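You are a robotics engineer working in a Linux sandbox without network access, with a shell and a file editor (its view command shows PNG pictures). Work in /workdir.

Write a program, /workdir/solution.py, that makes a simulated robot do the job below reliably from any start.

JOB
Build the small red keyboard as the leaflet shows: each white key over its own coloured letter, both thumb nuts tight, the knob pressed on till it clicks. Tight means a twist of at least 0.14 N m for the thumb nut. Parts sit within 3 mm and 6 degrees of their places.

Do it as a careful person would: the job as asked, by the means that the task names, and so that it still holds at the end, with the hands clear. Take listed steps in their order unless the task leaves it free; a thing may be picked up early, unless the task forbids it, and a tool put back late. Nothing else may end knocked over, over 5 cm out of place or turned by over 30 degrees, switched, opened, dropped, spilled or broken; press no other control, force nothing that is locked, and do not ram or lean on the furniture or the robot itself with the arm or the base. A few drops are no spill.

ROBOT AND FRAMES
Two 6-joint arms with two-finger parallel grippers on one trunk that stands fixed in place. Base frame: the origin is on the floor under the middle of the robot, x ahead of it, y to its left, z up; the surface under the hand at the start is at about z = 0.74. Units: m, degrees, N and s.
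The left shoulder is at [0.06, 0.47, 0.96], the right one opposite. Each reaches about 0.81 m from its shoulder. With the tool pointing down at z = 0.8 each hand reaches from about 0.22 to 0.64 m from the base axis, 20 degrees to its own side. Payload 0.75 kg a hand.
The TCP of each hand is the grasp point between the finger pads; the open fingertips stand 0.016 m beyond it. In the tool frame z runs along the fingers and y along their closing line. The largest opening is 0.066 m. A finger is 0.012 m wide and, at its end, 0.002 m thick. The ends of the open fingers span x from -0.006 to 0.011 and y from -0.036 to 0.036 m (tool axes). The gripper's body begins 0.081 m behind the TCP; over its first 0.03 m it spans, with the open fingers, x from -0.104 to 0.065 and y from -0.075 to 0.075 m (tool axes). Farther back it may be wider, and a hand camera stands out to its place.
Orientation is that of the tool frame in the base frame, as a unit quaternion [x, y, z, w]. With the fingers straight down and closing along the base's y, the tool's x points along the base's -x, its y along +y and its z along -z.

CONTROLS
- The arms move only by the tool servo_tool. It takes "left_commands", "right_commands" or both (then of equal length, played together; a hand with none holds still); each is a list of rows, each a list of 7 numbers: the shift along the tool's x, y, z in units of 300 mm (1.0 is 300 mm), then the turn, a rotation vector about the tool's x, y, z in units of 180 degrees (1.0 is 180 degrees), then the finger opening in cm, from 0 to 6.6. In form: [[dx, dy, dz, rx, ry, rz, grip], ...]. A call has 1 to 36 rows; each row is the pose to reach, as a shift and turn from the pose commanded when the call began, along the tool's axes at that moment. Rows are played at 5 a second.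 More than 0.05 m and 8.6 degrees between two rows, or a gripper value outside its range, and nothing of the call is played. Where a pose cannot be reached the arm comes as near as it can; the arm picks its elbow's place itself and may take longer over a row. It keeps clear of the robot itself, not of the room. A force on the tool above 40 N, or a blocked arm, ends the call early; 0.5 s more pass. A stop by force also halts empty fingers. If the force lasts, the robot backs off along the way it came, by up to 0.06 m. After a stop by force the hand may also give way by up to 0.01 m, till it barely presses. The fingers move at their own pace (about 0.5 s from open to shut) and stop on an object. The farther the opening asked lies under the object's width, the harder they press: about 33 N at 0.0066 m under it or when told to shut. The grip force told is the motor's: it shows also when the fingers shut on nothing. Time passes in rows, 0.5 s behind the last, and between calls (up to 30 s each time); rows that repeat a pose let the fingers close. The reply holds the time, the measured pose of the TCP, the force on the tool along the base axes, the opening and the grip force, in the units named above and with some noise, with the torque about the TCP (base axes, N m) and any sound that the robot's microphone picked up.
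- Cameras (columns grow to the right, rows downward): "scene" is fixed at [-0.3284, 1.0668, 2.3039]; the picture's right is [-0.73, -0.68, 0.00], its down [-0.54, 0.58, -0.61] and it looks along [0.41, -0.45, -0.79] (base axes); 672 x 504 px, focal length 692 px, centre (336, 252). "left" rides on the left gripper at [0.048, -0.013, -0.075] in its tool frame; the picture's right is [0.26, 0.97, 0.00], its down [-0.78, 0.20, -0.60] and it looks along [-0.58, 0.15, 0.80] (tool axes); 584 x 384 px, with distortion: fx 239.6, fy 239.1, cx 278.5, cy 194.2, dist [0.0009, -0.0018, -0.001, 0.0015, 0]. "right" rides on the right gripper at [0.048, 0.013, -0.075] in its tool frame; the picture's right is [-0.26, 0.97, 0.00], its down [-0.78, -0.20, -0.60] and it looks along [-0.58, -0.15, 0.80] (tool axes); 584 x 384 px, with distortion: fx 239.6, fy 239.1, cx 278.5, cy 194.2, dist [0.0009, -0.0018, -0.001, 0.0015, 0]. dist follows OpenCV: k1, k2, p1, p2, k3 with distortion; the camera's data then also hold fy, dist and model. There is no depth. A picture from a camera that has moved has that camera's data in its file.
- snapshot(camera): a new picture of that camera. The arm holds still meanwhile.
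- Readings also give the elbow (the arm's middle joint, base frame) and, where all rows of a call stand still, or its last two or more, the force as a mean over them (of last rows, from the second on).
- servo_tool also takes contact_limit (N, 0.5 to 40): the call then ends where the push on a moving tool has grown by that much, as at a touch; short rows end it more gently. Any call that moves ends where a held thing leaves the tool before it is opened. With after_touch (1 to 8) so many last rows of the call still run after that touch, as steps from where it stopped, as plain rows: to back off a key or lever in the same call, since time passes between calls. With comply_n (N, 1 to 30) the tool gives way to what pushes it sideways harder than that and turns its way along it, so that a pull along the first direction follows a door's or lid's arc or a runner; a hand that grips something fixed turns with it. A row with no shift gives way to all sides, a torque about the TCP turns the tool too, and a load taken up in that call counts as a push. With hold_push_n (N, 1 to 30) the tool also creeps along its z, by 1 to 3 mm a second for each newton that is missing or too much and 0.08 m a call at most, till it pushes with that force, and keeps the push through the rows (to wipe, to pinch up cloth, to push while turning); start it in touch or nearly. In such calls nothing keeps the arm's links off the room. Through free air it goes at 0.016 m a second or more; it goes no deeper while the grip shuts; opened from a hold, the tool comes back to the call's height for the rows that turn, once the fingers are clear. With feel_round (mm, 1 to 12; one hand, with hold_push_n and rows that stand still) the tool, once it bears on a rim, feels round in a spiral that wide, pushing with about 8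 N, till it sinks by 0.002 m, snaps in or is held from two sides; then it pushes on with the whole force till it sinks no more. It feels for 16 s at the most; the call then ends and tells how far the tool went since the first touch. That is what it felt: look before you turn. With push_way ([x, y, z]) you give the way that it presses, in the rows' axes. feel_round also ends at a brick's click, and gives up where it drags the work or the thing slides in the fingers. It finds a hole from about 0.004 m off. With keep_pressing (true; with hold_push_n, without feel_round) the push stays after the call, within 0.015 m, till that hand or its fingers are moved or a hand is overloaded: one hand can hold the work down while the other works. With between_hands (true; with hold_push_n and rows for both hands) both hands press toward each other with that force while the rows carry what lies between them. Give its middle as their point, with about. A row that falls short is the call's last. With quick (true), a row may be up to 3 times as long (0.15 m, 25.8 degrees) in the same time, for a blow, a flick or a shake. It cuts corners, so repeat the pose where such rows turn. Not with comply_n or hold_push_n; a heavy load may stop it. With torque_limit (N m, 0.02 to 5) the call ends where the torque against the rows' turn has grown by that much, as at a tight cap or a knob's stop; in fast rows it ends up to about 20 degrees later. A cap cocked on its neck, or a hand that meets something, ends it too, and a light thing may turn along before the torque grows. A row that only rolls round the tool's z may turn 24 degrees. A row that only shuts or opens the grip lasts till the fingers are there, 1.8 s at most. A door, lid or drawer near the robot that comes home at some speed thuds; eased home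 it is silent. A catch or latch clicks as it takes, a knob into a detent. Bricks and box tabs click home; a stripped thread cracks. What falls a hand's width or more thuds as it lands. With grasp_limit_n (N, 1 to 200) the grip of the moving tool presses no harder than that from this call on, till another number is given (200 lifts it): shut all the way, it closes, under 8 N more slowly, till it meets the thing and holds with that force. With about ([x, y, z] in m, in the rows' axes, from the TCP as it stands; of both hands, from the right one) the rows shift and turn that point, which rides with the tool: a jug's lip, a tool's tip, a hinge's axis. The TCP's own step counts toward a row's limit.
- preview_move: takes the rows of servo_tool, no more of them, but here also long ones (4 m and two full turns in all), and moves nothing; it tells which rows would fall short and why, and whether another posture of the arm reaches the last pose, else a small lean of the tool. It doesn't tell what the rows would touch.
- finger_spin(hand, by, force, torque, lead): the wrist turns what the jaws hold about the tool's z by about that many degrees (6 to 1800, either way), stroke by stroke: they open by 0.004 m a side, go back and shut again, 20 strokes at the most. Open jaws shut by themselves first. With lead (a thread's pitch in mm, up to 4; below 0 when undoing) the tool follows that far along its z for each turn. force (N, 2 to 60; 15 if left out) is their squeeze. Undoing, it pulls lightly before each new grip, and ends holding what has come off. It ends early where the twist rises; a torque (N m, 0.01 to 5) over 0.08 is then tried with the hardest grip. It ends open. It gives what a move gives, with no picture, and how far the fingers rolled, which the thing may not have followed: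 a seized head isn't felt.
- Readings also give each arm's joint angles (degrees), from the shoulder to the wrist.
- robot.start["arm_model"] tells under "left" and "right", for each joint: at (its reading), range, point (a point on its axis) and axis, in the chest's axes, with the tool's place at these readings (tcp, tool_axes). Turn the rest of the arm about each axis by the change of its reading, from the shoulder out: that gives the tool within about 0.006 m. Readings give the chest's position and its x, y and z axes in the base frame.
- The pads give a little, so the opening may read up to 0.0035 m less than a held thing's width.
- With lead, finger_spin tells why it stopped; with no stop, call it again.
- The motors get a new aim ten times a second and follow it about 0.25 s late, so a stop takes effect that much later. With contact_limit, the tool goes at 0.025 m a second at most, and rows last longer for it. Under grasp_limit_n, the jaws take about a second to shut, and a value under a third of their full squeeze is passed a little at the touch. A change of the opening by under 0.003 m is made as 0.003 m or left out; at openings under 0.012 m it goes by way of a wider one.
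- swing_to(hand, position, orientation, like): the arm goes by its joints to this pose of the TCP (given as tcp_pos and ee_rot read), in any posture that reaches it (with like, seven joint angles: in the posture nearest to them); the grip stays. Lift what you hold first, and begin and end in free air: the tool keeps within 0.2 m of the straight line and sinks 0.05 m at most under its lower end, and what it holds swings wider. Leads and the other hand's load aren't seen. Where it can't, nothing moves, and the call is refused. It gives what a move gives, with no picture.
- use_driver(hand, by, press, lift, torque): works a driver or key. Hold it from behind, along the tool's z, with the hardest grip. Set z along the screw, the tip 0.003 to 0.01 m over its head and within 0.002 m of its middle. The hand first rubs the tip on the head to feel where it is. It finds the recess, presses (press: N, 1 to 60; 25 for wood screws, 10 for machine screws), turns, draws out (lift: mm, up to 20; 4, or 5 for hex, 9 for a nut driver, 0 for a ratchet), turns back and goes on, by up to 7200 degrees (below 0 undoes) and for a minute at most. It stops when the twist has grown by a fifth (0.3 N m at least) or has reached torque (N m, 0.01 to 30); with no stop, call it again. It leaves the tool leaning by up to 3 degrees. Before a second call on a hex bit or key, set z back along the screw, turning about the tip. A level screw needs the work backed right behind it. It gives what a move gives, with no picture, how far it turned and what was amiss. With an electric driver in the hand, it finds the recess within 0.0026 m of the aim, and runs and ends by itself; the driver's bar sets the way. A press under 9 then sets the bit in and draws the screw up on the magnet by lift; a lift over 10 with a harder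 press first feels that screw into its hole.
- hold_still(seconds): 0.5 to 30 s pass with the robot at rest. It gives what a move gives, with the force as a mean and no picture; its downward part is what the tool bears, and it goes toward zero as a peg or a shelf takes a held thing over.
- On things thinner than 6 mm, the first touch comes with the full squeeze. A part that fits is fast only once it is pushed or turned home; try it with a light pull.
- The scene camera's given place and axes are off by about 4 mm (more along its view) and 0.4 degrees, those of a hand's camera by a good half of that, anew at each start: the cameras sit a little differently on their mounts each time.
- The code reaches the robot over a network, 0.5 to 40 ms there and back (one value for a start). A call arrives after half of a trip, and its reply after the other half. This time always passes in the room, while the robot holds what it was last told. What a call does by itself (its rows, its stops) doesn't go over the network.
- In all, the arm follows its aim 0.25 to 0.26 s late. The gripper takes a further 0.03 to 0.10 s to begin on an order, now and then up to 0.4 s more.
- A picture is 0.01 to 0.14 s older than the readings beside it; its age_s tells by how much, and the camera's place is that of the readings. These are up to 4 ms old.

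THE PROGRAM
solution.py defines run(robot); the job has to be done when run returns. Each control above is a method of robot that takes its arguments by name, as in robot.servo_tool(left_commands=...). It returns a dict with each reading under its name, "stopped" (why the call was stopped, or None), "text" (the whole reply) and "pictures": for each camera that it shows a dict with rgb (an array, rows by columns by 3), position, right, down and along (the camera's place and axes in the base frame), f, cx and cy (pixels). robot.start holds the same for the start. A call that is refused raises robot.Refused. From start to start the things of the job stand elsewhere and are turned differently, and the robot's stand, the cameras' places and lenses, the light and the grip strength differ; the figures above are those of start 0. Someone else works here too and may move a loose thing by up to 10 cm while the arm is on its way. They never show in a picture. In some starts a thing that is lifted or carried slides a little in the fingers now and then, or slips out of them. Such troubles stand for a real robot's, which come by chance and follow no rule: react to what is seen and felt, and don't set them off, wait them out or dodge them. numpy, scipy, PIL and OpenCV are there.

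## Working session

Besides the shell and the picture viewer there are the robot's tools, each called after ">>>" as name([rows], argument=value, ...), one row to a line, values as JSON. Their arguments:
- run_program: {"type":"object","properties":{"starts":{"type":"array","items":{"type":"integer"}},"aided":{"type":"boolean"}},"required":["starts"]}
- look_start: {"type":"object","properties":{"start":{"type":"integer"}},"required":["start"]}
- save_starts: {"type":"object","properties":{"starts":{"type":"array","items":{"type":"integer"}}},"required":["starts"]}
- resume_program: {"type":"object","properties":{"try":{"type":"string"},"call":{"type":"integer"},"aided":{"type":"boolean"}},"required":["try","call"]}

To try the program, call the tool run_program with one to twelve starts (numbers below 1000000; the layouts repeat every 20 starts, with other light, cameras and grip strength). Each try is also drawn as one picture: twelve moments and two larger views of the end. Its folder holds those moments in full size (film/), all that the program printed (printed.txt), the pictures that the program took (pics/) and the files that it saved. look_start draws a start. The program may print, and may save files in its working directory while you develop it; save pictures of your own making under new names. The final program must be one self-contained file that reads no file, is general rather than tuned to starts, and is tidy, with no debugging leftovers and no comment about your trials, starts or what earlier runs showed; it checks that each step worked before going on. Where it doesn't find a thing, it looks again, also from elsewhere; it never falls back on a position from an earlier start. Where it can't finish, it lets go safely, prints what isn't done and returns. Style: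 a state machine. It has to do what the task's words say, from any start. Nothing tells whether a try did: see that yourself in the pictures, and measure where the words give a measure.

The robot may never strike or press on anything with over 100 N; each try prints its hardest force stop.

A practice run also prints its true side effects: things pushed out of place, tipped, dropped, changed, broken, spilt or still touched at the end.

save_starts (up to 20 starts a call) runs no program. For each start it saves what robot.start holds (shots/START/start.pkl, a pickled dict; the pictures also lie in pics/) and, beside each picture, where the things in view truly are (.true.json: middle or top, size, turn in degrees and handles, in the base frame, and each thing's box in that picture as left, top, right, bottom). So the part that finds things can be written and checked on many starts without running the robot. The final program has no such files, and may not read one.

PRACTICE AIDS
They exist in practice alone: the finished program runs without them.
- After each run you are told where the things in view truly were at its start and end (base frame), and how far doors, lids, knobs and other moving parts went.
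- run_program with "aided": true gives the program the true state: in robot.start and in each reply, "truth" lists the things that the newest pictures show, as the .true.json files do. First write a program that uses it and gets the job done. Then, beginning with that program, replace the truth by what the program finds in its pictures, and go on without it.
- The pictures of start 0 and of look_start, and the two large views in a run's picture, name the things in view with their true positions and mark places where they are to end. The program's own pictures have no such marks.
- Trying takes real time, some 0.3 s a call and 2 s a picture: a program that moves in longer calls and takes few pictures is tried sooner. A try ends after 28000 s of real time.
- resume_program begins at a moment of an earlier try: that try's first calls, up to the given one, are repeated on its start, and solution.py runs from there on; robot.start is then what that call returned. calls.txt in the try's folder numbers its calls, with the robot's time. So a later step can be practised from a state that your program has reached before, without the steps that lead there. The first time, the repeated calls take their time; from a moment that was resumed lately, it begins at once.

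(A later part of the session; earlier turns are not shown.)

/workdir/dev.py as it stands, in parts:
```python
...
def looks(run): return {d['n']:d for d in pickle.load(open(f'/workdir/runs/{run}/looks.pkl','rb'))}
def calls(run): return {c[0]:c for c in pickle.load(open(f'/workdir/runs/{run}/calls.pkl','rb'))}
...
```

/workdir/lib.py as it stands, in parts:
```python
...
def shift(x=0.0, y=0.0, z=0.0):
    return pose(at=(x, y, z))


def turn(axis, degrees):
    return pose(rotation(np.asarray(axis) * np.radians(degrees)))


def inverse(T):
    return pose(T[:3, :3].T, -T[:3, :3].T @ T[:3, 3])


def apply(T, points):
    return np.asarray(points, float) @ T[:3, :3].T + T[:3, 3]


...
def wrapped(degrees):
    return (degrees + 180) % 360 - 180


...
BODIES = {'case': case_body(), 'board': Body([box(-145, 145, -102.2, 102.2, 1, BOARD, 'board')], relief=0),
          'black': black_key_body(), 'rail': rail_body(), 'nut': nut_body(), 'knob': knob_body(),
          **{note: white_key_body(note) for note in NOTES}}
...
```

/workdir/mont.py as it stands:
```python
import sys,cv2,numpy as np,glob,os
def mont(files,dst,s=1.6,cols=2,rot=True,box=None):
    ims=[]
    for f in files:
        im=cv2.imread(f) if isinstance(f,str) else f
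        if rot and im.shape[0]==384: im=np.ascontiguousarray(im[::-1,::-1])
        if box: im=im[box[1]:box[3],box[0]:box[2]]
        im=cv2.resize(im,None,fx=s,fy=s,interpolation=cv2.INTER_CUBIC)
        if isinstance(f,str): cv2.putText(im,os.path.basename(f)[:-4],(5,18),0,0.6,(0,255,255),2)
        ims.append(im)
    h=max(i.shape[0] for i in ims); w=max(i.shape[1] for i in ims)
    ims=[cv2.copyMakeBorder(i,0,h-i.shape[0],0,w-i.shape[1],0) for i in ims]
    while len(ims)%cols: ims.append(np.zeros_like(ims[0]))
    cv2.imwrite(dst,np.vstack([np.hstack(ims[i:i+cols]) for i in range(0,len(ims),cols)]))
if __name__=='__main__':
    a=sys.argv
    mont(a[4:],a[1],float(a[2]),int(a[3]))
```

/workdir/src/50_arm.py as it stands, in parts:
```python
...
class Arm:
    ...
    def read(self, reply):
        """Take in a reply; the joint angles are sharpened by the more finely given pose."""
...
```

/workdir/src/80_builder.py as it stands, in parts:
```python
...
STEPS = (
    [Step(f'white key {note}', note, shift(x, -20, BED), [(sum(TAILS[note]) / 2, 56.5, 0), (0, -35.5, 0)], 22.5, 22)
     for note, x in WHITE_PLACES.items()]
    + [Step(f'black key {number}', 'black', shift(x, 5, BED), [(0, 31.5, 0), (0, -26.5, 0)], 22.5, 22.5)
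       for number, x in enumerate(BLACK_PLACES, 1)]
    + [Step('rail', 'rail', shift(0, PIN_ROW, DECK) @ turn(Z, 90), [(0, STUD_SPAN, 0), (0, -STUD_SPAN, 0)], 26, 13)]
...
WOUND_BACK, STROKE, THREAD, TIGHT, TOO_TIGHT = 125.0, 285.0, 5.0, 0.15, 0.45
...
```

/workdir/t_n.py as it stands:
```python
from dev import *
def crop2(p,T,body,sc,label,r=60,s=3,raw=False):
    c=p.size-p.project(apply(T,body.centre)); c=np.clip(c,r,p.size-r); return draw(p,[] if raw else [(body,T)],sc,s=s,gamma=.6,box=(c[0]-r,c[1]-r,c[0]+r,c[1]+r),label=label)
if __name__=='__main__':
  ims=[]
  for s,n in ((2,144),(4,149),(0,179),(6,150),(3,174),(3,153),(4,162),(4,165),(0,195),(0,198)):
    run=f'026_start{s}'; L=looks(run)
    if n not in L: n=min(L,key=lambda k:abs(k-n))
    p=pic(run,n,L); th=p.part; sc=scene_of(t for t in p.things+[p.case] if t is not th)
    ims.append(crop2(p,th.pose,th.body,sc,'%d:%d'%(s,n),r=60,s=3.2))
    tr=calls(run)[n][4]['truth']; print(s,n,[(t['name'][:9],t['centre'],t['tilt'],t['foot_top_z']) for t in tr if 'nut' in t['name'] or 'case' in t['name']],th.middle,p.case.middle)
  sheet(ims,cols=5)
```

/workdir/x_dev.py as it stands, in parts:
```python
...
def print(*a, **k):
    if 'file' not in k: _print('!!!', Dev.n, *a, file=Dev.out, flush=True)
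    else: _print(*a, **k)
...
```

```bash
cd /workdir; cat sh.py t_n2.py t_tr.py; grep -B0 -A0 "seen_in_seat" runs/029_start1*/dev.txt | wc -l; for r in runs/029_start1*; do echo "== $r"; awk '/CHOOSE black key 1/{f=1} f' $r/dev.txt | grep -E "seen_in_seat" | head -8 | cut -c1-100; done
```

```text
from dev import *
# sh.py RUN [raw] n n n : pictures with the believed things
run=sys.argv[1]; L=looks(run); raw='raw' in sys.argv; ns=[int(a) for a in sys.argv[2:] if a.isdigit()]; ims=[]
for n in ns:
    p=pic(run,n,L); ims.append(draw(p,[] if raw else scene_of(p.things+[p.case]),s=1.6 if len(ns)<=4 else 1.1,gamma=.65,label='%d %s'%(n,p.d['state'])))
sheet(ims,cols=2 if len(ns)<=4 else 3)
from t_n import *
ims=[]
for a in sys.argv[1:]:
    run,n=a.split(':'); n=int(n); L=looks(run)
    if n not in L: n=min(L,key=lambda k:abs(k-n))
    p=pic(run,n,L); th=p.part; sc=scene_of(p.things+[p.case]); r=80
    c=p.size-p.project(th.middle); c=np.clip(c,r,p.size-r)
    ims.append(draw(p,sc,s=3,gamma=.6,box=(c[0]-r,c[1]-r,c[0]+r,c[1]+r),label=a[4:]))
sheet(ims,cols=3)
from dev import *
for run in sys.argv[1:]:
    L=looks(run); C=calls(run); txt=open(f'runs/{run}/dev.txt').read().split('\n')
    for n,d in L.items():
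        if d['state'] in('align','insert','press'):
            tr=C[n][4].get('truth',[]); m=apply(d['part'][1],BODIES[d['part'][0]].centre); case=[t for t in tr if 'case' in t['name']]
            if not case or len(tr)<2: continue
            c0=1000*np.array(case[0]['centre'])-apply(d['case'],(0,0,30))
            t=min([t for t in tr if 'case' not in t['name']],key=lambda t:np.linalg.norm(1000*np.array(t['centre'])-c0-m))
            print(n,d['state'][:5],d['part'][0],'true tilt',t['tilt'],'yaw %.0f'%(t['yaw']-case[0]['yaw']),'height',round(1000*np.diff(t['foot_top_z'])[0]),'d',(1000*np.array(t['centre'])-c0*(1,1,0)-m).round(1),[l.strip()[6:] for l in txt if f'[{n}] see_load' in l])
319
== runs/029_start100
    [524] seen_in_seat 0.69/76 [ 0.1 -0.2  5.6  1.9 -0.   0. ]
    [527] seen_in_seat 0.66/155 [ 0.3 -0.4  3.4  1.9  0.5 -0. ]
    [559] seen_in_seat 0.00/0 [0. 0. 0. 0. 0. 0.]
    [562] seen_in_seat 0.00/0 [0. 0. 0. 0. 0. 0.]
    [641] seen_in_seat 0.68/55 [ 0.  -0.3  7.5  0.3  0.  -0.1]
    [644] seen_in_seat 0.68/100 [ 0.2 -0.2  3.5  1.5  0.4  0. ]
    [692] seen_in_seat 0.00/0 [0. 0. 0. 0. 0. 0.]
    [695] seen_in_seat 0.00/0 [0. 0. 0. 0. 0. 0.]
== runs/029_start101
    [466] seen_in_seat 0.71/76 [-0.1 -0.2  5.4  0.9  0.1  0.3]
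    [469] seen_in_seat 0.68/155 [ 0.2 -0.5  2.4  0.9  0.5  0.1]
    [502] seen_in_seat 0.72/75 [ 0.2 -0.3  6.6 -0.1  0.2 -0.2]
    [506] seen_in_seat 0.63/157 [ 0.4 -0.2  5.7  1.3  0.8 -0.1]
== runs/029_start105
    [496] seen_in_seat 0.76/75 [ 0.2 -0.3  1.3  1.4  0.4 -0. ]
    [529] seen_in_seat 0.76/76 [ 0.  -0.2  5.7  0.8  0.   0.1]
    [533] seen_in_seat 0.73/153 [ 0.2 -0.2  0.5  0.3  0.1 -0.3]
    [606] seen_in_seat 0.70/76 [-0.1 -0.3  7.   0.8 -0.4 -0.1]
    [610] seen_in_seat 0.69/154 [ 0.1 -0.3  2.2  1.1  0.2  0.1]
    [674] seen_in_seat 0.70/75 [ 0.1 -0.1  0.9  2.1  0.1 -0.2]
    [738] seen_in_seat 0.76/76 [ 0.1 -0.2  7.2 -0.2  0.  -0.1]
    [742] seen_in_seat 0.71/155 [ 0.3 -0.2  2.8 -0.8  0.2 -0.2]
== runs/029_start106
    [457] seen_in_seat 0.67/76 [-0.1 -0.2  5.6  0.9 -0.2  0. ]
    [460] seen_in_seat 0.64/155 [ 0.  -0.3  2.6  1.7  0.2 -0. ]
    [599] seen_in_seat 0.62/45 [ 0.1 -0.1  4.5  1.8  0.1 -0.2]
    [602] seen_in_seat 0.66/83 [ 0.2 -0.4  2.   1.   0.4 -0.2]
    [720] seen_in_seat 0.68/76 [ 0.3 -0.1  4.6  0.8  0.5 -0.1]
    [724] seen_in_seat 0.62/155 [ 0.3 -0.   4.1  1.   0.7 -0.1]
    [902] seen_in_seat 0.57/40 [ 0.1 -0.1  5.4  0.2  0.2 -0. ]
    [906] seen_in_seat 0.61/75 [ 0.  -0.1  3.   1.1  0.3  0.1]
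== runs/029_start108
== runs/029_start109
    [418] seen_in_seat 0.74/75 [ 0.3 -0.2  1.7  1.1  0.5  0.1]
    [487] seen_in_seat 0.73/76 [ 0.2 -0.1  5.5  1.2  0.2 -0. ]
    [490] seen_in_seat 0.69/156 [ 0.4 -0.4  3.9  1.   0.7 -0.1]
    [653] seen_in_seat 0.74/19 [ 0.2 -0.3  7.8 -0.1  0.2 -0.1]
    [656] seen_in_seat 0.71/119 [ 0.3 -0.5  3.5  1.1  0.9  0.1]
== runs/029_start112
    [473] seen_in_seat 0.69/76 [-0.1 -0.3  7.  -0.2 -0.4 -0.2]
    [476] seen_in_seat 0.67/154 [ 0.  -0.1  3.4  0.8  0.  -0.1]
== runs/029_start113
    [637] seen_in_seat 0.75/76 [ 0.1 -0.1  5.4  0.7 -0.1 -0.2]
    [641] seen_in_seat 0.71/154 [ 0.3 -0.7  1.8  0.2  0.1 -0.4]
    [693] seen_in_seat 0.71/76 [ 0.2 -0.2  5.8  0.4  0.3  0.1]
    [697] seen_in_seat 0.68/154 [ 0.2 -0.3  2.5  0.7  0.5  0.1]
    [730] seen_in_seat 0.71/76 [-0.1 -0.1  5.5  0.6 -0.2  0.1]
    [734] seen_in_seat 0.71/154 [ 0.1 -0.2  2.5  1.1  0.4  0.3]
    [914] seen_in_seat 0.00/0 [0. 0. 0. 0. 0. 0.]
    [918] seen_in_seat 0.00/0 [0. 0. 0. 0. 0. 0.]
== runs/029_start115
    [551] seen_in_seat 0.68/75 [ 0.   0.2  3.9  1.   0.  -0. ]
    [555] seen_in_seat 0.68/154 [ 0.4 -0.3  2.  -0.1  0.4 -0.4]
    [585] seen_in_seat 0.70/75 [ 0.3  0.1  4.   1.2  0.5 -0.1]
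    [589] seen_in_seat 0.70/156 [ 0.6 -0.5  2.8 -0.1  0.8 -0.5]
    [621] seen_in_seat 0.68/75 [-0.   0.   4.2  1.1  0.1  0.2]
    [625] seen_in_seat 0.67/155 [ 0.3 -0.2  3.2  0.9  0.6  0.2]
== runs/029_start116
    [451] seen_in_seat 0.75/76 [ 0.1 -0.1  5.1  1.2  0.1 -0.1]
    [454] seen_in_seat 0.72/155 [ 0.4 -0.7  2.9  0.6  0.4 -0.4]
    [600] seen_in_seat 0.65/33 [ 0.1 -0.3  2.7  1.2  0.2 -0. ]
    [603] seen_in_seat 0.72/91 [ 0.2 -0.6  3.3  0.4  0.4 -0.2]
== runs/029_start117
    [434] seen_in_seat 0.75/76 [ 0.2 -0.4  2.5  1.3  0.2 -0.1]
    [437] seen_in_seat 0.70/156 [ 0.3 -0.6  2.8  1.1  0.2 -0.3]
    [519] seen_in_seat 0.69/76 [0.1 0.  4.9 1.5 0.3 0.1]
    [522] seen_in_seat 0.73/156 [ 0.5 -0.8  3.1  0.2  0.7 -0.3]
    [593] seen_in_seat 0.66/37 [ 0.1  0.   2.6 -2.   0.3  0.1]
    [596] seen_in_seat 0.68/92 [ 0.1 -0.2  2.7  3.2  0.4  0.2]
    [695] seen_in_seat 0.00/0 [0. 0. 0. 0. 0. 0.]
    [698] seen_in_seat 0.00/0 [0. 0. 0. 0. 0. 0.]
== runs/029_start119
    [440] seen_in_seat 0.77/76 [ 0.3 -0.3  2.2  1.6  0.6  0.1]
    [443] seen_in_seat 0.76/155 [ 0.4 -0.7  2.4  0.5  0.5 -0.3]
    [472] seen_in_seat 0.70/76 [ 0.1 -0.2  5.6  1.1  0.2  0.1]
    [476] seen_in_seat 0.69/155 [ 0.4 -0.6  3.2  0.4  0.6 -0.2]
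    [657] seen_in_seat 0.00/0 [0. 0. 0. 0. 0. 0.]
    [661] seen_in_seat 0.00/0 [0. 0. 0. 0. 0. 0.]
```

```bash
cd /workdir; export OMP_NUM_THREADS=1 OPENBLAS_NUM_THREADS=1; sed -n 40,80p dev.py; cat > t_bk.py <<'E'
from dev import *
for a in sys.argv[1:]:
    run,n=a.split(':'); C=calls(run); n=int(n)
    for k in range(n,n-6,-1):
        tr=C[k][4].get('truth')
        if tr:
            for t in tr: print(k,{x:t[x] for x in t if x not in('box','handles')})
            break
E
python t_bk.py 029_start101:506 | cut -c1-260; python t_n2.py 029_start101:466 029_start101:469 029_start101:502 029_start101:506 029_start112:473 029_start112:476
```

```text
                if not len(e.points): continue
                m,su=attraction(e.places,e.strengths,sp); J=e.jacobian(it['T']); J=np.c_[J,np.einsum('nj,pnj->np',J[:,:3],dB[it['key']][:,e.index])]
                w=e.weight*su/0.7**2; A+=J.T@(J*w[:,None]); b+=J.T@(w*m); fo+=e.weight@su; ex+=e.weight.sum()
            A[:6,:6]+=it['prior']; b[:6]-=it['prior']@to_twist(inverse(it['anchor'])@it['T']); Ai=np.linalg.inv(A[:6,:6])
            H+=A[6:,6:]-A[6:,:6]@Ai@A[:6,6:]; g+=b[6:]-A[6:,:6]@Ai@b[:6]; back.append((Ai,A[:6,6:],b[:6])); it['score']=fo/ex
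        d=np.linalg.solve(H,g)*1.3
        for n,x in zip(names,d): par[n]+=x
        for it,(Ai,A,b) in zip(items,back): it['T']=it['T']@from_twist(Ai@(b-A@d))
    sd=np.sqrt(np.diag(np.linalg.inv(H)))
    if verbose: print(' '.join('%s=%.2f(%.2f)'%(n,par[n],s) for n,s in zip(names,sd))); print('scores',np.array([it['score'] for it in items]))
    return par
def finger_blocks(gap,m=2.5):
    out=[]
    for sg in (1,-1):
        y=lambda a,b:sorted((sg*(gap/2+a),sg*(gap/2+b)))
        out.append(Piece(rectangle(-17-m,25+m,*y(2,27+m),-58),rectangle(3-m,12+m,*y(-m,2+m),16+m),'finger',edges=None))
        out.append(Piece(rectangle(-17-m,34,*y(3.5,27+m),-58),rectangle(0,31,*y(1.5,27+m),-38),'finger',edges=None))
        out.append(Piece(rectangle(-20,25,*y(4,27+m),-90),rectangle(-17-m,25,*y(4,27+m),-58),'finger',edges=None))
    return Body(out)
import os
class Rb: pass
def load(run):
    log=pickle.load(open(f'/workdir/runs/{run}/log.pkl','rb')); f=f'/workdir/runs/{run}/data.pkl'
    return log,(pickle.load(open(f,'rb')) if os.path.exists(f) else None)
def picture_of(log,d):
    data=list(log[d['i']][2]['pictures'].values())[0]
    p=Picture(data,d['camera'],[(finger_body(d['gap']),d['tool'])]); p.tool=d['tool']; return p
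sys.modules['<run_path>']=sys.modules['lib']
def survey(run):
    log,D=load(run); B=pickle.load(open(glob.glob(f'/workdir/runs/{run}/state_*.pkl')[0],'rb'))['B']
    P=[picture_of(log,d) for d in D if d['tag']=='survey']
    for p,d in zip(P,D): p.side=d['side']
    return log,B,P
def bgr(c,gamma=.75): return ((np.clip(c[...,::-1],0,255)/255)**gamma*255).astype('u1')
def _set(s, d): s.__dict__.update(d); s.rgb = d['rgb'].astype('f4')
Picture.__setstate__=_set
def state(run,k=-1): return pickle.load(open(sorted(glob.glob(f'/workdir/runs/{run}/state_*.pkl'),key=lambda f:int(f.split('_')[-1][:-4]))[k],'rb'))
def looks(run): return {d['n']:d for d in pickle.load(open(f'/workdir/runs/{run}/looks.pkl','rb'))}
def calls(run): return {c[0]:c for c in pickle.load(open(f'/workdir/runs/{run}/calls.pkl','rb'))}
def pic(run,n,L=None):
    L=L or looks(run); d=L[n]; fs=sorted(glob.glob(f'/workdir/runs/{run}/pics/*.png'),key=lambda f:int(os.path.basename(f).split('_')[0])); f=fs[list(L).index(n)-len(L)][:-4]; j=json.load(open(f+'.json')); j['rgb']=cv2.imread(f+'.png')[...,::-1]
506 {'name': 'small keyboard case', 'centre': [0.373, 0.279, 0.77], 'size': [0.24, 0.195, 0.06], 'yaw': -96.0, 'tilt': 0, 'foot_top_z': [0.74, 0.799]}
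506 {'name': 'piano key', 'centre': [0.362, 0.363, 0.766], 'size': [0.022, 0.135, 0.02], 'yaw': -97.0, 'tilt': 0, 'foot_top_z': [0.756, 0.776]}
506 {'name': 'piano key', 'centre': [0.359, 0.34, 0.766], 'size': [0.022, 0.135, 0.02], 'yaw': -96.0, 'tilt': 0, 'foot_top_z': [0.756, 0.776]}
506 {'name': 'piano key', 'centre': [0.357, 0.316, 0.766], 'size': [0.022, 0.135, 0.02], 'yaw': -96.0, 'tilt': 0, 'foot_top_z': [0.756, 0.776]}
506 {'name': 'piano key', 'centre': [0.354, 0.293, 0.766], 'size': [0.022, 0.135, 0.02], 'yaw': -96.0, 'tilt': 0, 'foot_top_z': [0.756, 0.776]}
506 {'name': 'piano key', 'centre': [0.351, 0.27, 0.766], 'size': [0.022, 0.135, 0.02], 'yaw': -96.0, 'tilt': 0, 'foot_top_z': [0.756, 0.776]}
506 {'name': 'piano key', 'centre': [0.349, 0.247, 0.766], 'size': [0.022, 0.135, 0.02], 'yaw': -96.0, 'tilt': 0, 'foot_top_z': [0.756, 0.776]}
506 {'name': 'piano key', 'centre': [0.347, 0.223, 0.766], 'size': [0.022, 0.135, 0.02], 'yaw': -96.0, 'tilt': 0, 'foot_top_z': [0.756, 0.776]}
506 {'name': 'wide piano key', 'centre': [0.343, 0.2, 0.766], 'size': [0.022, 0.135, 0.02], 'yaw': -96.0, 'tilt': 0, 'foot_top_z': [0.756, 0.776]}
506 {'name': 'piano key', 'centre': [0.385, 0.352, 0.772], 'size': [0.012, 0.085, 0.032], 'yaw': -96.0, 'tilt': 0, 'foot_top_z': [0.756, 0.787]}
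506 {'name': 'piano key', 'centre': [0.383, 0.323, 0.772], 'size': [0.012, 0.085, 0.032], 'yaw': -96.0, 'tilt': 0, 'foot_top_z': [0.756, 0.787]}
506 {'name': 'piano key', 'centre': [0.413, 0.516, 0.762], 'size': [0.012, 0.085, 0.032], 'yaw': -93.0, 'tilt': 0, 'foot_top_z': [0.746, 0.777]}
506 {'name': 'piano key', 'centre': [0.437, 0.03, 0.762], 'size': [0.012, 0.085, 0.032], 'yaw': 112.0, 'tilt': 0, 'foot_top_z': [0.746, 0.777]}
506 {'name': 'piano key', 'centre': [0.508, -0.067, 0.762], 'size': [0.012, 0.085, 0.032], 'yaw': -69.0, 'tilt': 0, 'foot_top_z': [0.746, 0.777]}
506 {'name': 'key rail', 'centre': [0.307, 0.604, 0.753], 'size': [0.238, 0.022, 0.014], 'yaw': -93.0, 'tilt': 0, 'foot_top_z': [0.746, 0.76]}
506 {'name': 'thumb nut', 'centre': [0.304, 0.023, 0.752], 'size': [0.022, 0.022, 0.013], 'yaw': 110.0, 'tilt': 0, 'foot_top_z': [0.746, 0.759]}
```

View /workdir/v/a.png

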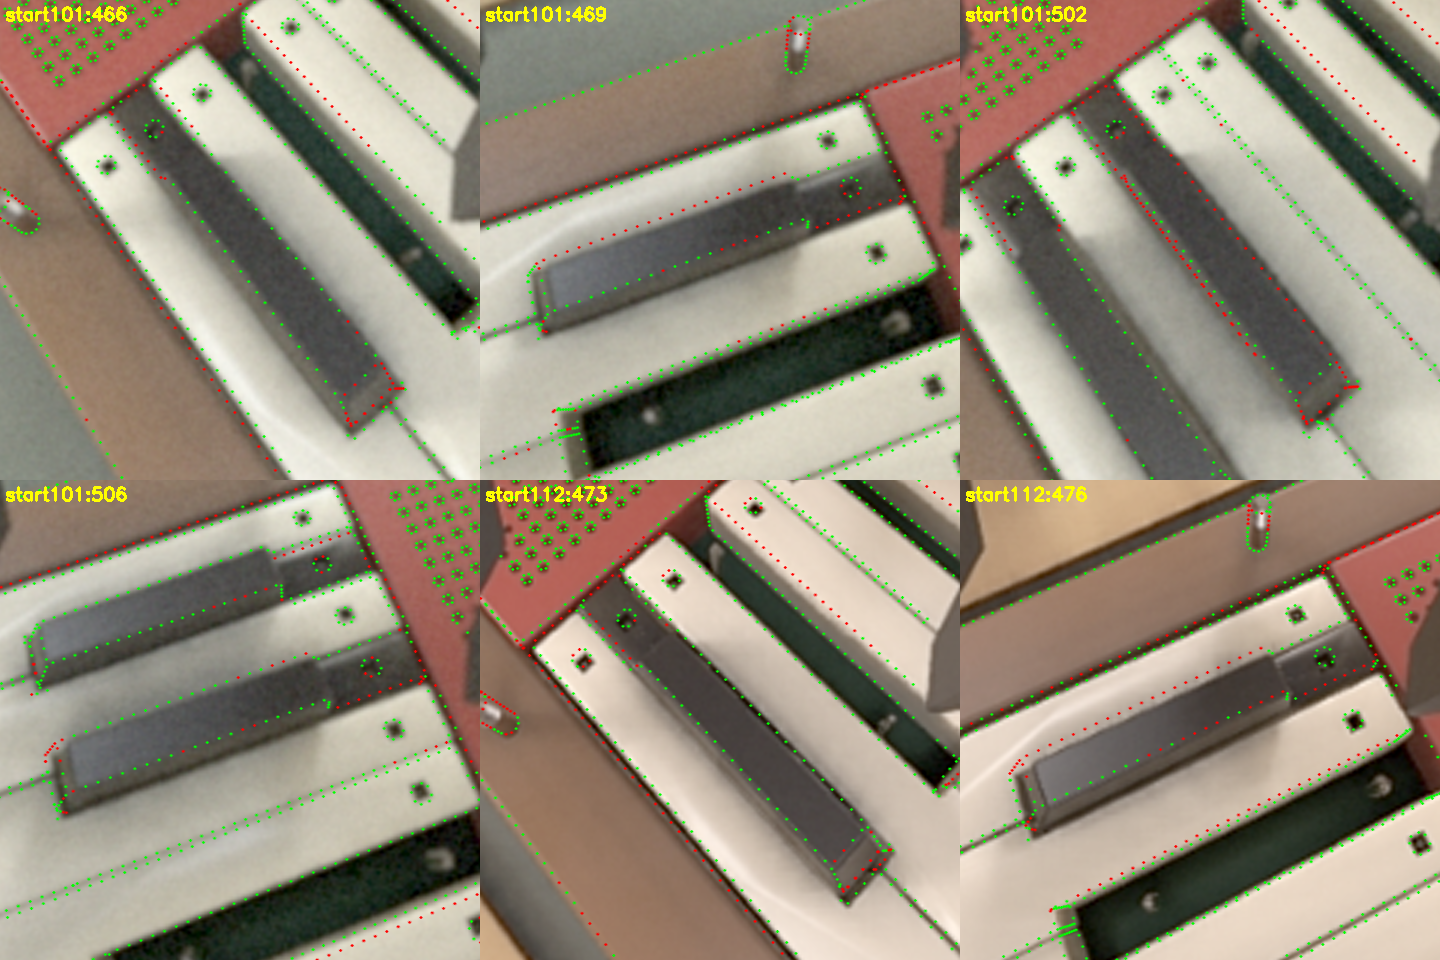

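```bash
cd /workdir/runs; show(){ awk -v a=$2 -v b=$3 '/^[0-9]+ [A-Z]/{n=$1} n>=a&&n<=b' 029_start$1/dev.txt | grep -vE "follow_case|plan" | cut -c1-120; }; echo 109; show 109 425 480; echo 115; show 115 408 500
```

```text
109
429 ALIGN
    [434] see_load 0.79/83 [-0.1  0.4 -0.7 -0.5  0.6  0.3]
    held True [ 1.1  0.3 -0.8  0.6 -0.5  0.3]
    settle 3 calls 0.14
437 INSERT
    [440] see_load 0.79/89 [ 1.1 -0.2 -0.  -0.8 -2.9 -0.6]
    held True [ 1.4 -0.4 -0.7 -2.3 -1.3 -0.2]
    off seat [ 3.2 13.4]
!!! 440 insert: the part has not gone onto its pins
440 RECOVER
441 ALIGN
    [445] see_load 0.76/91 [-0.3  0.6 -0.7  0.8  0.2  0.1]
    held True [ 1.4 -0.5 -1.6 -2.1 -0.4 -0.1]
    settle 1 calls 0.37
446 INSERT
    [449] see_load 0.80/88 [ 0.3 -0.7  0.7 -1.2 -0.2 -0.1]
    held True [ 1.5 -0.4 -0.8 -2.3 -1.7 -0.2]
    off seat [ 3.9 14.7]
!!! 449 insert: the part has not gone onto its pins
449 RECOVER
450 SET_DOWN
    [454] see_load 0.78/90 [ 0.1 -0.2  0.4 -0.2 -0.4  0.3]
    held True [ 1.4 -0.4 -0.4 -2.7 -1.9  0.1]
458 CHOOSE black key 2
458 INSPECT
    [462] seen 0.75/96 [-0.8  0.2 -1.3 -0.1  2.  -0.6]
462 PICK
    [466] hover 0.60/101 [ 0.8 -0.5  1.3  0.3 -1.   0.4]
    settle 2 calls 0.44
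    gap 10.9 at [ 0.2 -0.3  0.6  0.2 -0.1  0.1]
471 ALIGN
    [476] see_load 0.79/90 [ 0.2  0.4 -0.6 -0.8 -0.4  0.3]
    held True [ 1.  -0.   0.1 -0.4 -0.8  0.3]
    settle 2 calls 0.40
478 INSERT
    [481] see_load 0.81/84 [ 0.3  0.3 -0.5  0.3 -0.4 -0.4]
    held True [ 1.2 -0.  -0.5 -0.9 -0.5 -0.1]
    off seat [ 0.8 -0.6]
115
413 ALIGN
    [418] see_load 0.77/87 [-1.   0.6  1.5  2.9  5.3  0.9]
    held True [-1.1  2.1  0.1  5.3  2.9  0.9]
    settle 10 calls 0.72
428 INSERT
    [431] see_load 0.75/132 [-1.2 -3.2  6.2 -4.4  1.9  1.8]
    held True [-2.3  1.8  6.7  7.1 -1.5  2.9]
    off seat [ 5.3 16.8]
!!! 431 insert: the part has not gone onto its pins
431 RECOVER
432 ALIGN
    [436] see_load 0.69/88 [ 0.3  0.9 -8.   7.5 -1.2 -0. ]
    held True [-5.9  1.4 -1.9  6.1  6.1  2.5]
    settle 4 calls 0.40
440 INSERT
    [443] see_load 0.71/77 [-0.5 -5.3  2.7 -7.7  0.4 -0.7]
    held True [-7.   1.2  0.7  6.3 -1.6  2.2]
    off seat [ 2.6 24.1]
!!! 443 insert: the part has not gone onto its pins
443 RECOVER
444 SET_DOWN
    [448] see_load 0.63/64 [ 0.7  1.7 -1.7  5.4 -0.6  0.6]
    held True [-2.2  1.4 -2.1  4.2  9.   2.1]
452 CHOOSE black key 1
452 INSPECT
    [456] seen 0.80/161 [-0.   1.3 -4.3  0.2 -1.6 -0.4]
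456 PICK
    [460] hover 0.61/140 [ 0.3  2.1  1.3 -0.4  0.2  1.3]
    settle 3 calls 0.40
    gap 11.1 at [ 0.3  0.2 -0.3 -0.1  0.   0.1]
466 ALIGN
    [471] see_load 0.63/106 [-1.1 -2.5  4.5  2.3  4.3  2.7]
    held True [-3.3  1.3  4.   4.3  2.3  2.7]
    settle 14 calls 0.67
485 INSERT
    [488] see_load 0.63/67 [-0.5 -1.5  5.6  1.9  0.9 -0.8]
    held True [ -1.1   2.   -4.5   5.1 -25.1   1.2]
    off seat [15.  12.3]
!!! 488 insert: the part has not gone onto its pins
488 RECOVER
489 ALIGN
    [494] see_load 0.70/61 [-0.2  0.9  3.1  3.5  0.7  0.1]
    held True [ -2.3   2.3  -1.8   5.9 -21.6   0.9]
!!! 494 align: the part does not sit in the fingers as it should
494 RECOVER
495 SET_DOWN
    [500] see_load 0.63/77 [-3.4  3.1  3.   7.9  2.   3.6]
    held True [ 13.5   1.6  -1.5   2.8 -50.5   1.6]
```

```bash
cd /workdir; export OMP_NUM_THREADS=1 OPENBLAS_NUM_THREADS=1; python t_n2.py 029_start109:440 029_start109:449 029_start115:431 029_start115:443 029_start105:555 029_start113:617; python t_tr.py 029_start109 029_start115 | grep black | head -24 | cut -c1-170
```

```text
407 align black true tilt 0 yaw 1 height 32 d [ 1.3  0.  -1.3] ['see_load 0.79/89 [ 0.1  1.4 -1.3 -0.4  0.3 -0.1]']
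412 inser black true tilt 1 yaw 0 height 33 d [ 0.2  0.8 -0.5] ['see_load 0.79/83 [ 0.3  0.4 -0.5  0.5 -0.4 -0.2]']
434 align black true tilt 1 yaw 1 height 32 d [-0.4  0.6 -0.8] ['see_load 0.79/83 [-0.1  0.4 -0.7 -0.5  0.6  0.3]']
440 inser black true tilt 5 yaw 0 height 32 d [-0.2  0.2  0.5] ['see_load 0.79/89 [ 1.1 -0.2 -0.  -0.8 -2.9 -0.6]']
445 align black true tilt 1 yaw 1 height 32 d [-0.5  0.5 -0.3] ['see_load 0.76/91 [-0.3  0.6 -0.7  0.8  0.2  0.1]']
449 inser black true tilt 1 yaw 0 height 31 d [-1.  -0.4  1.8] ['see_load 0.80/88 [ 0.3 -0.7  0.7 -1.2 -0.2 -0.1]']
476 align black true tilt 2 yaw 1 height 32 d [ 0.3  0.4 -0.4] ['see_load 0.79/90 [ 0.2  0.4 -0.6 -0.8 -0.4  0.3]']
481 inser black true tilt 1 yaw 0 height 33 d [-0.1  0.5  0.3] ['see_load 0.81/84 [ 0.3  0.3 -0.5  0.3 -0.4 -0.4]']
506 align black true tilt 0 yaw 1 height 32 d [ 0.9  0.8 -0.5] ['see_load 0.79/100 [-0.1  0.5 -0.7 -0.9  0.5  0.2]']
526 align black true tilt 1 yaw 0 height 33 d [-2.5  0.6 13. ] ['see_load 0.79/107 [ 0.3 -2.3 12.9  0.1 -0.4 -0.2]']
643 align black true tilt 1 yaw 0 height 32 d [ 2.6 -0.7 -0.4] ['see_load 0.78/90 [ 0.2 -0.2  0.2 -1.3  0.  -0. ]']
647 inser black true tilt 1 yaw 0 height 32 d [ 0.9 -0.2 -0.3] ['see_load 0.77/63 [ 0.4  0.5 -0.7  0.8 -0.6 -0.3]']
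703 align black true tilt 1 yaw 0 height 32 d [ 0.3 -0.4 -0.6] ['see_load 0.78/90 [ 0.   0.2 -0.  -0.8  0.4  0. ]']
723 align black true tilt 1 yaw 0 height 33 d [-2.1 -0.5 12.7] ['see_load 0.75/109 [-0.3 -2.  12.   2.   0.6  0. ]']
759 align black true tilt 0 yaw 0 height 32 d [-0.8 -0.  -0.1] ['see_load 0.80/88 [ 0.1 -0.6  0.2 -1.2  0.2  0.1]']
771 inser black true tilt 0 yaw 0 height 31 d [-1.8 -0.5 -6.4] ['see_load 0.45/52 [-1.3 -2.7  0.1  0.9  2.9  0.6]']
777 align black true tilt 5 yaw 0 height 39 d [11.3  0.4 -2.6] ['see_load 0.61/104 [-1.2  5.1  4.6  4.9  0.5  0.6]']
787 inser black true tilt 5 yaw 0 height 40 d [ 7.3  1.1 -2.8] ['see_load 0.56/84 [-0.9 -1.1 -0.1  3.2  1.4 -0.4]']
418 align black true tilt 2 yaw 180 height 34 d [ 1.9 -0.  -5.1] ['see_load 0.77/87 [-1.   0.6  1.5  2.9  5.3  0.9]']
431 inser black true tilt 15 yaw 180 height 52 d [ 3.3  0.3 -3.8] ['see_load 0.75/132 [-1.2 -3.2  6.2 -4.4  1.9  1.8]']
436 align black true tilt 21 yaw 178 height 59 d [  6.2  -1.1 -10.1] ['see_load 0.69/88 [ 0.3  0.9 -8.   7.5 -1.2 -0. ]']
443 inser black true tilt 7 yaw 178 height 35 d [ 5.4 -1.4 -2.6] ['see_load 0.71/77 [-0.5 -5.3  2.7 -7.7  0.4 -0.7]']
471 align black true tilt 4 yaw 179 height 35 d [-1.7 -0.6 -2. ] ['see_load 0.63/106 [-1.1 -2.5  4.5  2.3  4.3  2.7]']
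488 inser black true tilt 8 yaw 177 height 33 d [-1.3 -0.4  0.7] ['see_load 0.63/67 [-0.5 -1.5  5.6  1.9  0.9 -0.8]']
```

View /workdir/v/a.png

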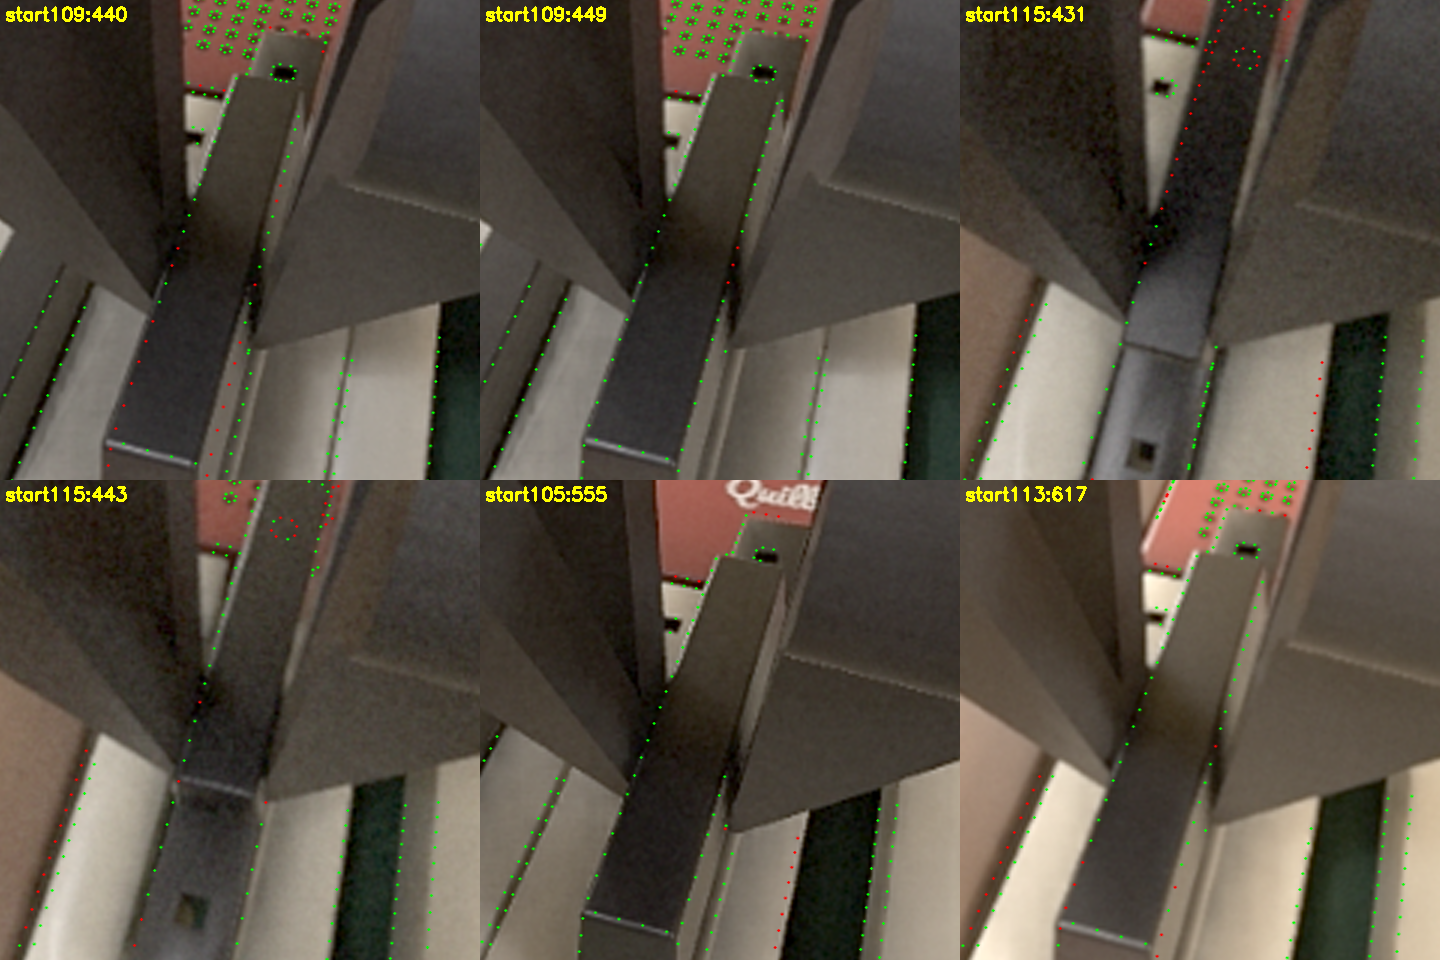

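```bash
cd /workdir; export OMP_NUM_THREADS=1 OPENBLAS_NUM_THREADS=1; cat > t_ins.py <<'E'
from dev import *
import re
def inserts(run):
    txt=open(f'runs/{run}/dev.txt').read().split('\n'); step=None; out=[]
    for i,l in enumerate(txt):
        m=re.match(r'(\d+) CHOOSE (.*)',l)
        if m: step=m[2]
        m=re.match(r'(\d+) (INSERT|THREAD|PRESS)',l)
        if m:
            j=next(k for k in range(i+1,len(txt)) if re.match(r'\d+ [A-Z]',txt[k]))
            out.append((int(m[1]),step,not any('!!!' in x for x in txt[i:j]),txt[i-1].strip()))
    return out
if __name__=='__main__':
  for run in sys.argv[2:]:
    L=looks(run); C=calls(run); ns=sorted(L)
    for n,step,ok,se in inserts(run):
        if sys.argv[1] not in step: continue
        st=[s for s in STEPS if s.name==step][0]
        a=max(k for k in ns if k<=n); b=min(k for k in ns if k>n)
        tr=C[a][4]['truth']; case=[t for t in tr if 'case' in t['name']][0]; Tc=shift(*1000*np.array(case['centre'][:2]),740)@turn(Z,case['yaw'])
        occ=[t for t in tr if np.linalg.norm(apply(inverse(Tc@st.seat),1000*np.array(t['centre']))-BODIES[st.kind].centre)<22]
        near=min(tr,key=lambda t:np.linalg.norm(1000*np.array(t['centre'])-apply(L[a]['part'][1],BODIES[st.kind].centre)))
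        if occ or abs(wrapped(near['yaw']-case['yaw']))>20: continue
        off=apply(inverse(L[b]['case']@st.seat)@L[b]['part'][1],st.holes) - st.holes
        print(run[-3:],n,step[-5:],'ok  ' if ok else 'FAIL',se[7:],'arm says',off.round(1).tolist())
E
python t_ins.py black $(ls runs | grep 029_)
```

```text
100 515 key 1 ok   4 calls 0.43 arm says [[0.1, -0.1, 3.5], [-0.2, -0.1, 3.6]]
100 632 key 1 ok   6 calls 0.19 arm says [[0.5, 0.1, 9.1], [0.5, 0.1, 9.1]]
101 457 key 1 ok   5 calls 0.37 arm says [[-0.4, -0.3, 4.9], [-0.3, -0.3, 5.1]]
101 493 key 2 ok   6 calls 0.49 arm says [[-0.0, 1.6, 5.7], [-0.1, 1.6, 5.4]]
105 487 key 1 ok   1 calls 0.43 arm says [[-0.2, -0.6, 5.8], [0.0, -0.6, 6.0]]
105 520 key 2 ok   7 calls 0.24 arm says [[-0.1, 0.6, 4.3], [-0.1, 0.6, 4.2]]
105 665 key 4 ok   6 calls 0.67 arm says [[-0.6, 0.3, 5.4], [-0.5, 0.3, 5.4]]
105 719 key 5 FAIL 2 calls 0.32 arm says [[2.9, 1.7, 19.0], [2.9, 1.7, 18.5]]
105 729 key 5 ok   2 calls 0.45 arm says [[-0.3, 1.9, 5.9], [-0.1, 1.9, 5.7]]
106 448 key 1 ok   5 calls 0.19 arm says [[-0.3, 0.1, 4.9], [-0.2, 0.1, 4.9]]
106 590 key 1 ok   2 calls 0.13 arm says [[0.2, -0.1, 6.9], [0.0, -0.1, 7.1]]
106 657 key 2 FAIL 4 calls 0.29 arm says [[1.2, 2.9, 18.1], [1.2, 2.9, 17.4]]
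106 671 key 2 FAIL 6 calls 0.53 arm says [[1.2, 2.3, 18.5], [1.3, 2.3, 17.9]]
106 711 key 2 ok   4 calls 0.12 arm says [[0.3, -0.4, 4.8], [0.4, -0.4, 4.8]]
106 893 key 2 ok   3 calls 0.18 arm says [[0.3, 0.5, 14.2], [0.6, 0.5, 14.1]]
109 409 key 1 ok   2 calls 0.16 arm says [[0.1, -0.1, 5.5], [0.0, -0.1, 5.3]]
109 437 key 2 FAIL 3 calls 0.14 arm says [[0.9, 2.4, 18.8], [1.1, 2.4, 18.3]]
109 446 key 2 FAIL 1 calls 0.37 arm says [[2.5, 3.3, 18.7], [2.3, 3.3, 17.8]]
109 478 key 2 ok   2 calls 0.40 arm says [[0.1, 0.2, 5.8], [-0.1, 0.2, 5.9]]
109 644 key 2 ok   1 calls 0.30 arm says [[0.4, -0.4, 5.1], [0.3, -0.4, 5.3]]
109 784 key 2 FAIL 7 calls 0.54 arm says [[0.9, 1.3, 20.1], [0.7, 1.3, 19.6]]
112 464 key 1 ok   2 calls 0.34 arm says [[-0.5, -0.6, 6.7], [-0.3, -0.6, 6.7]]
113 614 key 1 FAIL 3 calls 0.48 arm says [[1.5, 2.8, 18.7], [1.7, 2.8, 18.0]]
113 628 key 1 ok   6 calls 0.53 arm says [[-0.4, -0.3, 5.1], [-0.5, -0.3, 5.1]]
113 664 key 2 FAIL 5 calls 0.39 arm says [[2.4, 3.3, 18.5], [2.0, 3.3, 17.7]]
113 684 key 2 ok   12 calls 0.65 arm says [[-0.1, 0.6, 3.7], [0.1, 0.6, 3.6]]
115 541 key 1 ok   3 calls 0.43 arm says [[-0.3, -0.0, 4.3], [-0.2, -0.0, 4.5]]
115 576 key 2 ok   4 calls 0.48 arm says [[-0.0, -0.4, 5.4], [-0.1, -0.4, 5.2]]
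116 442 key 1 ok   6 calls 0.58 arm says [[-0.0, -0.7, 4.2], [-0.2, -0.7, 4.3]]
116 591 key 1 ok   6 calls 0.22 arm says [[0.6, -0.1, 8.8], [0.6, -0.1, 8.7]]
117 425 key 1 ok   5 calls 0.62 arm says [[-0.4, -0.3, 4.0], [-0.2, -0.3, 4.2]]
117 510 key 1 ok   3 calls 0.26 arm says [[-0.2, -0.8, 3.5], [-0.0, -0.8, 3.8]]
117 584 key 1 ok   2 calls 0.26 arm says [[-0.9, -1.7, 4.3], [-0.5, -1.6, 4.5]]
117 686 key 1 ok   5 calls 0.25 arm says [[0.2, -1.1, 12.5], [-0.1, -1.1, 12.9]]
119 431 key 1 ok   2 calls 0.12 arm says [[-0.5, -0.5, 4.4], [-0.5, -0.5, 4.6]]
119 463 key 2 ok   3 calls 0.36 arm says [[0.3, 0.6, 5.5], [-0.0, 0.6, 5.4]]
119 648 key 2 ok   2 calls 0.49 arm says [[-0.2, 0.5, 7.6], [-0.3, 0.5, 7.3]]
```

```bash
cd /workdir; export OMP_NUM_THREADS=1 OPENBLAS_NUM_THREADS=1; cat > t_bk.py <<'E'
from dev import *
for a in sys.argv[1:]:
    run,n=a.split(':'); run='029_start'+run; C=calls(run); L=looks(run); n=int(n)
    for k in (max(x for x in L if x<=n),min(x for x in L if x>n)):
        tr=C[k][4]['truth']; case=[t for t in tr if 'case' in t['name']][0]; Tc=shift(*1000*np.array(case['centre'][:2]),740)@turn(Z,case['yaw'])
        t=min(tr,key=lambda t:np.linalg.norm(1000*np.array(t['centre'])-apply(L[k]['part'][1],BODIES[L[k]['part'][0]].centre)))
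        print(a,k,apply(inverse(Tc),1000*np.array(t['centre'])).round(1),t['foot_top_z'],t['tilt'],t['yaw']-case['yaw'],'F',C[k-1][4]['left_ft_force'],C[k-1][4]['left_wrist_torque'])
E
python t_bk.py 105:719 106:657 106:671 109:437 109:446 113:614 113:664 100:182 106:155 113:221; grep -n "off seat" runs/029_start106/dev.txt | head -5;  python t_ins.py white $(ls runs | grep 029_) | grep -c ok;  python t_ins.py white $(ls runs | grep 029_) | grep FAIL
```

```text
105:719 717 [50.9  4.9 74. ] [0.798, 0.83] 2 0.0 F [2.0, -1.0, 2.7] [0.03, 0.07, -0.01]
105:719 722 [52.9  5.9 52. ] [0.776, 0.807] 2 0.0 F [-5.6, 5.6, 17.9] [0.31, 0.37, -0.03]
106:657 653 [-45.   4.  68.] [0.792, 0.824] 1 1.0 F [2.7, 0.0, 2.5] [-0.01, 0.07, -0.07]
106:657 660 [-43.   6.  51.] [0.775, 0.807] 5 0.0 F [-9.6, 3.5, 32.0] [0.11, 0.46, -0.09]
106:671 665 [-44.   5.  70.] [0.793, 0.826] 1 1.0 F [1.8, -0.1, 3.1] [-0.01, 0.1, 0.02]
106:671 674 [-43.   6.  51.] [0.775, 0.807] 2 1.0 F [-6.8, 2.5, 29.2] [0.13, 0.45, 0.05]
109:437 434 [-43.8   5.5  69. ] [0.793, 0.825] 1 1.0 F [1.4, 0.2, 3.5] [0.04, 0.09, -0.06]
109:437 440 [-43.8   6.5  51. ] [0.775, 0.807] 5 0.0 F [-7.5, 1.0, 25.8] [0.06, 0.49, 0.01]
109:446 445 [-45.9   3.6  68. ] [0.792, 0.824] 1 1.0 F [0.8, 0.3, 3.1] [-0.02, 0.11, -0.09]
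109:446 449 [-41.8   6.5  52. ] [0.776, 0.807] 1 0.0 F [-7.4, 2.2, 25.6] [0.07, 0.45, -0.01]
113:614 611 [-74.   5.  68.] [0.792, 0.825] 1 0.0 F [-3.3, 1.1, 1.2] [0.06, 0.05, 0.08]
113:614 617 [-71.   7.  51.] [0.775, 0.807] 3 0.0 F [-7.6, 2.6, 26.4] [0.15, 0.35, -0.03]
113:664 659 [-46.   7.  69.] [0.793, 0.825] 1 0.0 F [1.4, -0.2, 2.4] [0.05, 0.12, 0.0]
113:664 667 [-42.   7.  51.] [0.775, 0.807] 4 0.0 F [-7.5, 2.5, 22.7] [0.1, 0.23, 0.03]
100:182 178 [-58.  -20.1  60. ] [0.79, 0.81] 1 1.0 F [-0.8, 2.3, 1.8] [-0.07, -0.05, -0.07]
100:182 185 [-57. -20.  35.] [0.761, 0.789] 10 0.0 F [0.8, -0.6, 3.4] [-0.01, 0.05, 0.02]
106:155 153 [-60.3 -20.1  61. ] [0.789, 0.812] 2 1.0 F [0.5, 0.9, 1.8] [-0.02, 0.0, -0.05]
106:155 158 [-57.3 -20.   43. ] [0.77, 0.796] 13 0.0 F [-6.2, -0.1, 24.6] [0.48, 0.39, -0.08]
113:221 218 [-36. -19.  63.] [0.792, 0.814] 1 0.0 F [1.6, -0.4, 2.6] [0.08, 0.05, 0.05]
113:221 224 [-35. -19.  39.] [0.765, 0.794] 4 0.0 F [-2.4, 0.1, 5.3] [0.09, 0.01, 0.03]
24:    off seat [ 0.8 -0.1]
28:    off seat [0.2 1.4]
46:    off seat [ 2.2 10.2]
57:    off seat [ 0.8 -1.1]
61:    off seat [0.1 0.2]
91
100 182 key D FAIL 4 calls 0.50 arm says [[2.4, -0.6, 4.6], [2.3, -0.6, 5.0]]
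100 193 key D FAIL 3 calls 0.41 arm says [[-0.2, -0.5, 6.2], [0.1, -0.5, 6.5]]
106 155 key D FAIL 2 calls 0.48 arm says [[3.0, 0.5, 14.6], [2.9, 0.5, 14.2]]
113 221 key E FAIL 3 calls 0.22 arm says [[1.3, 0.9, 12.2], [1.2, 0.9, 11.7]]
```

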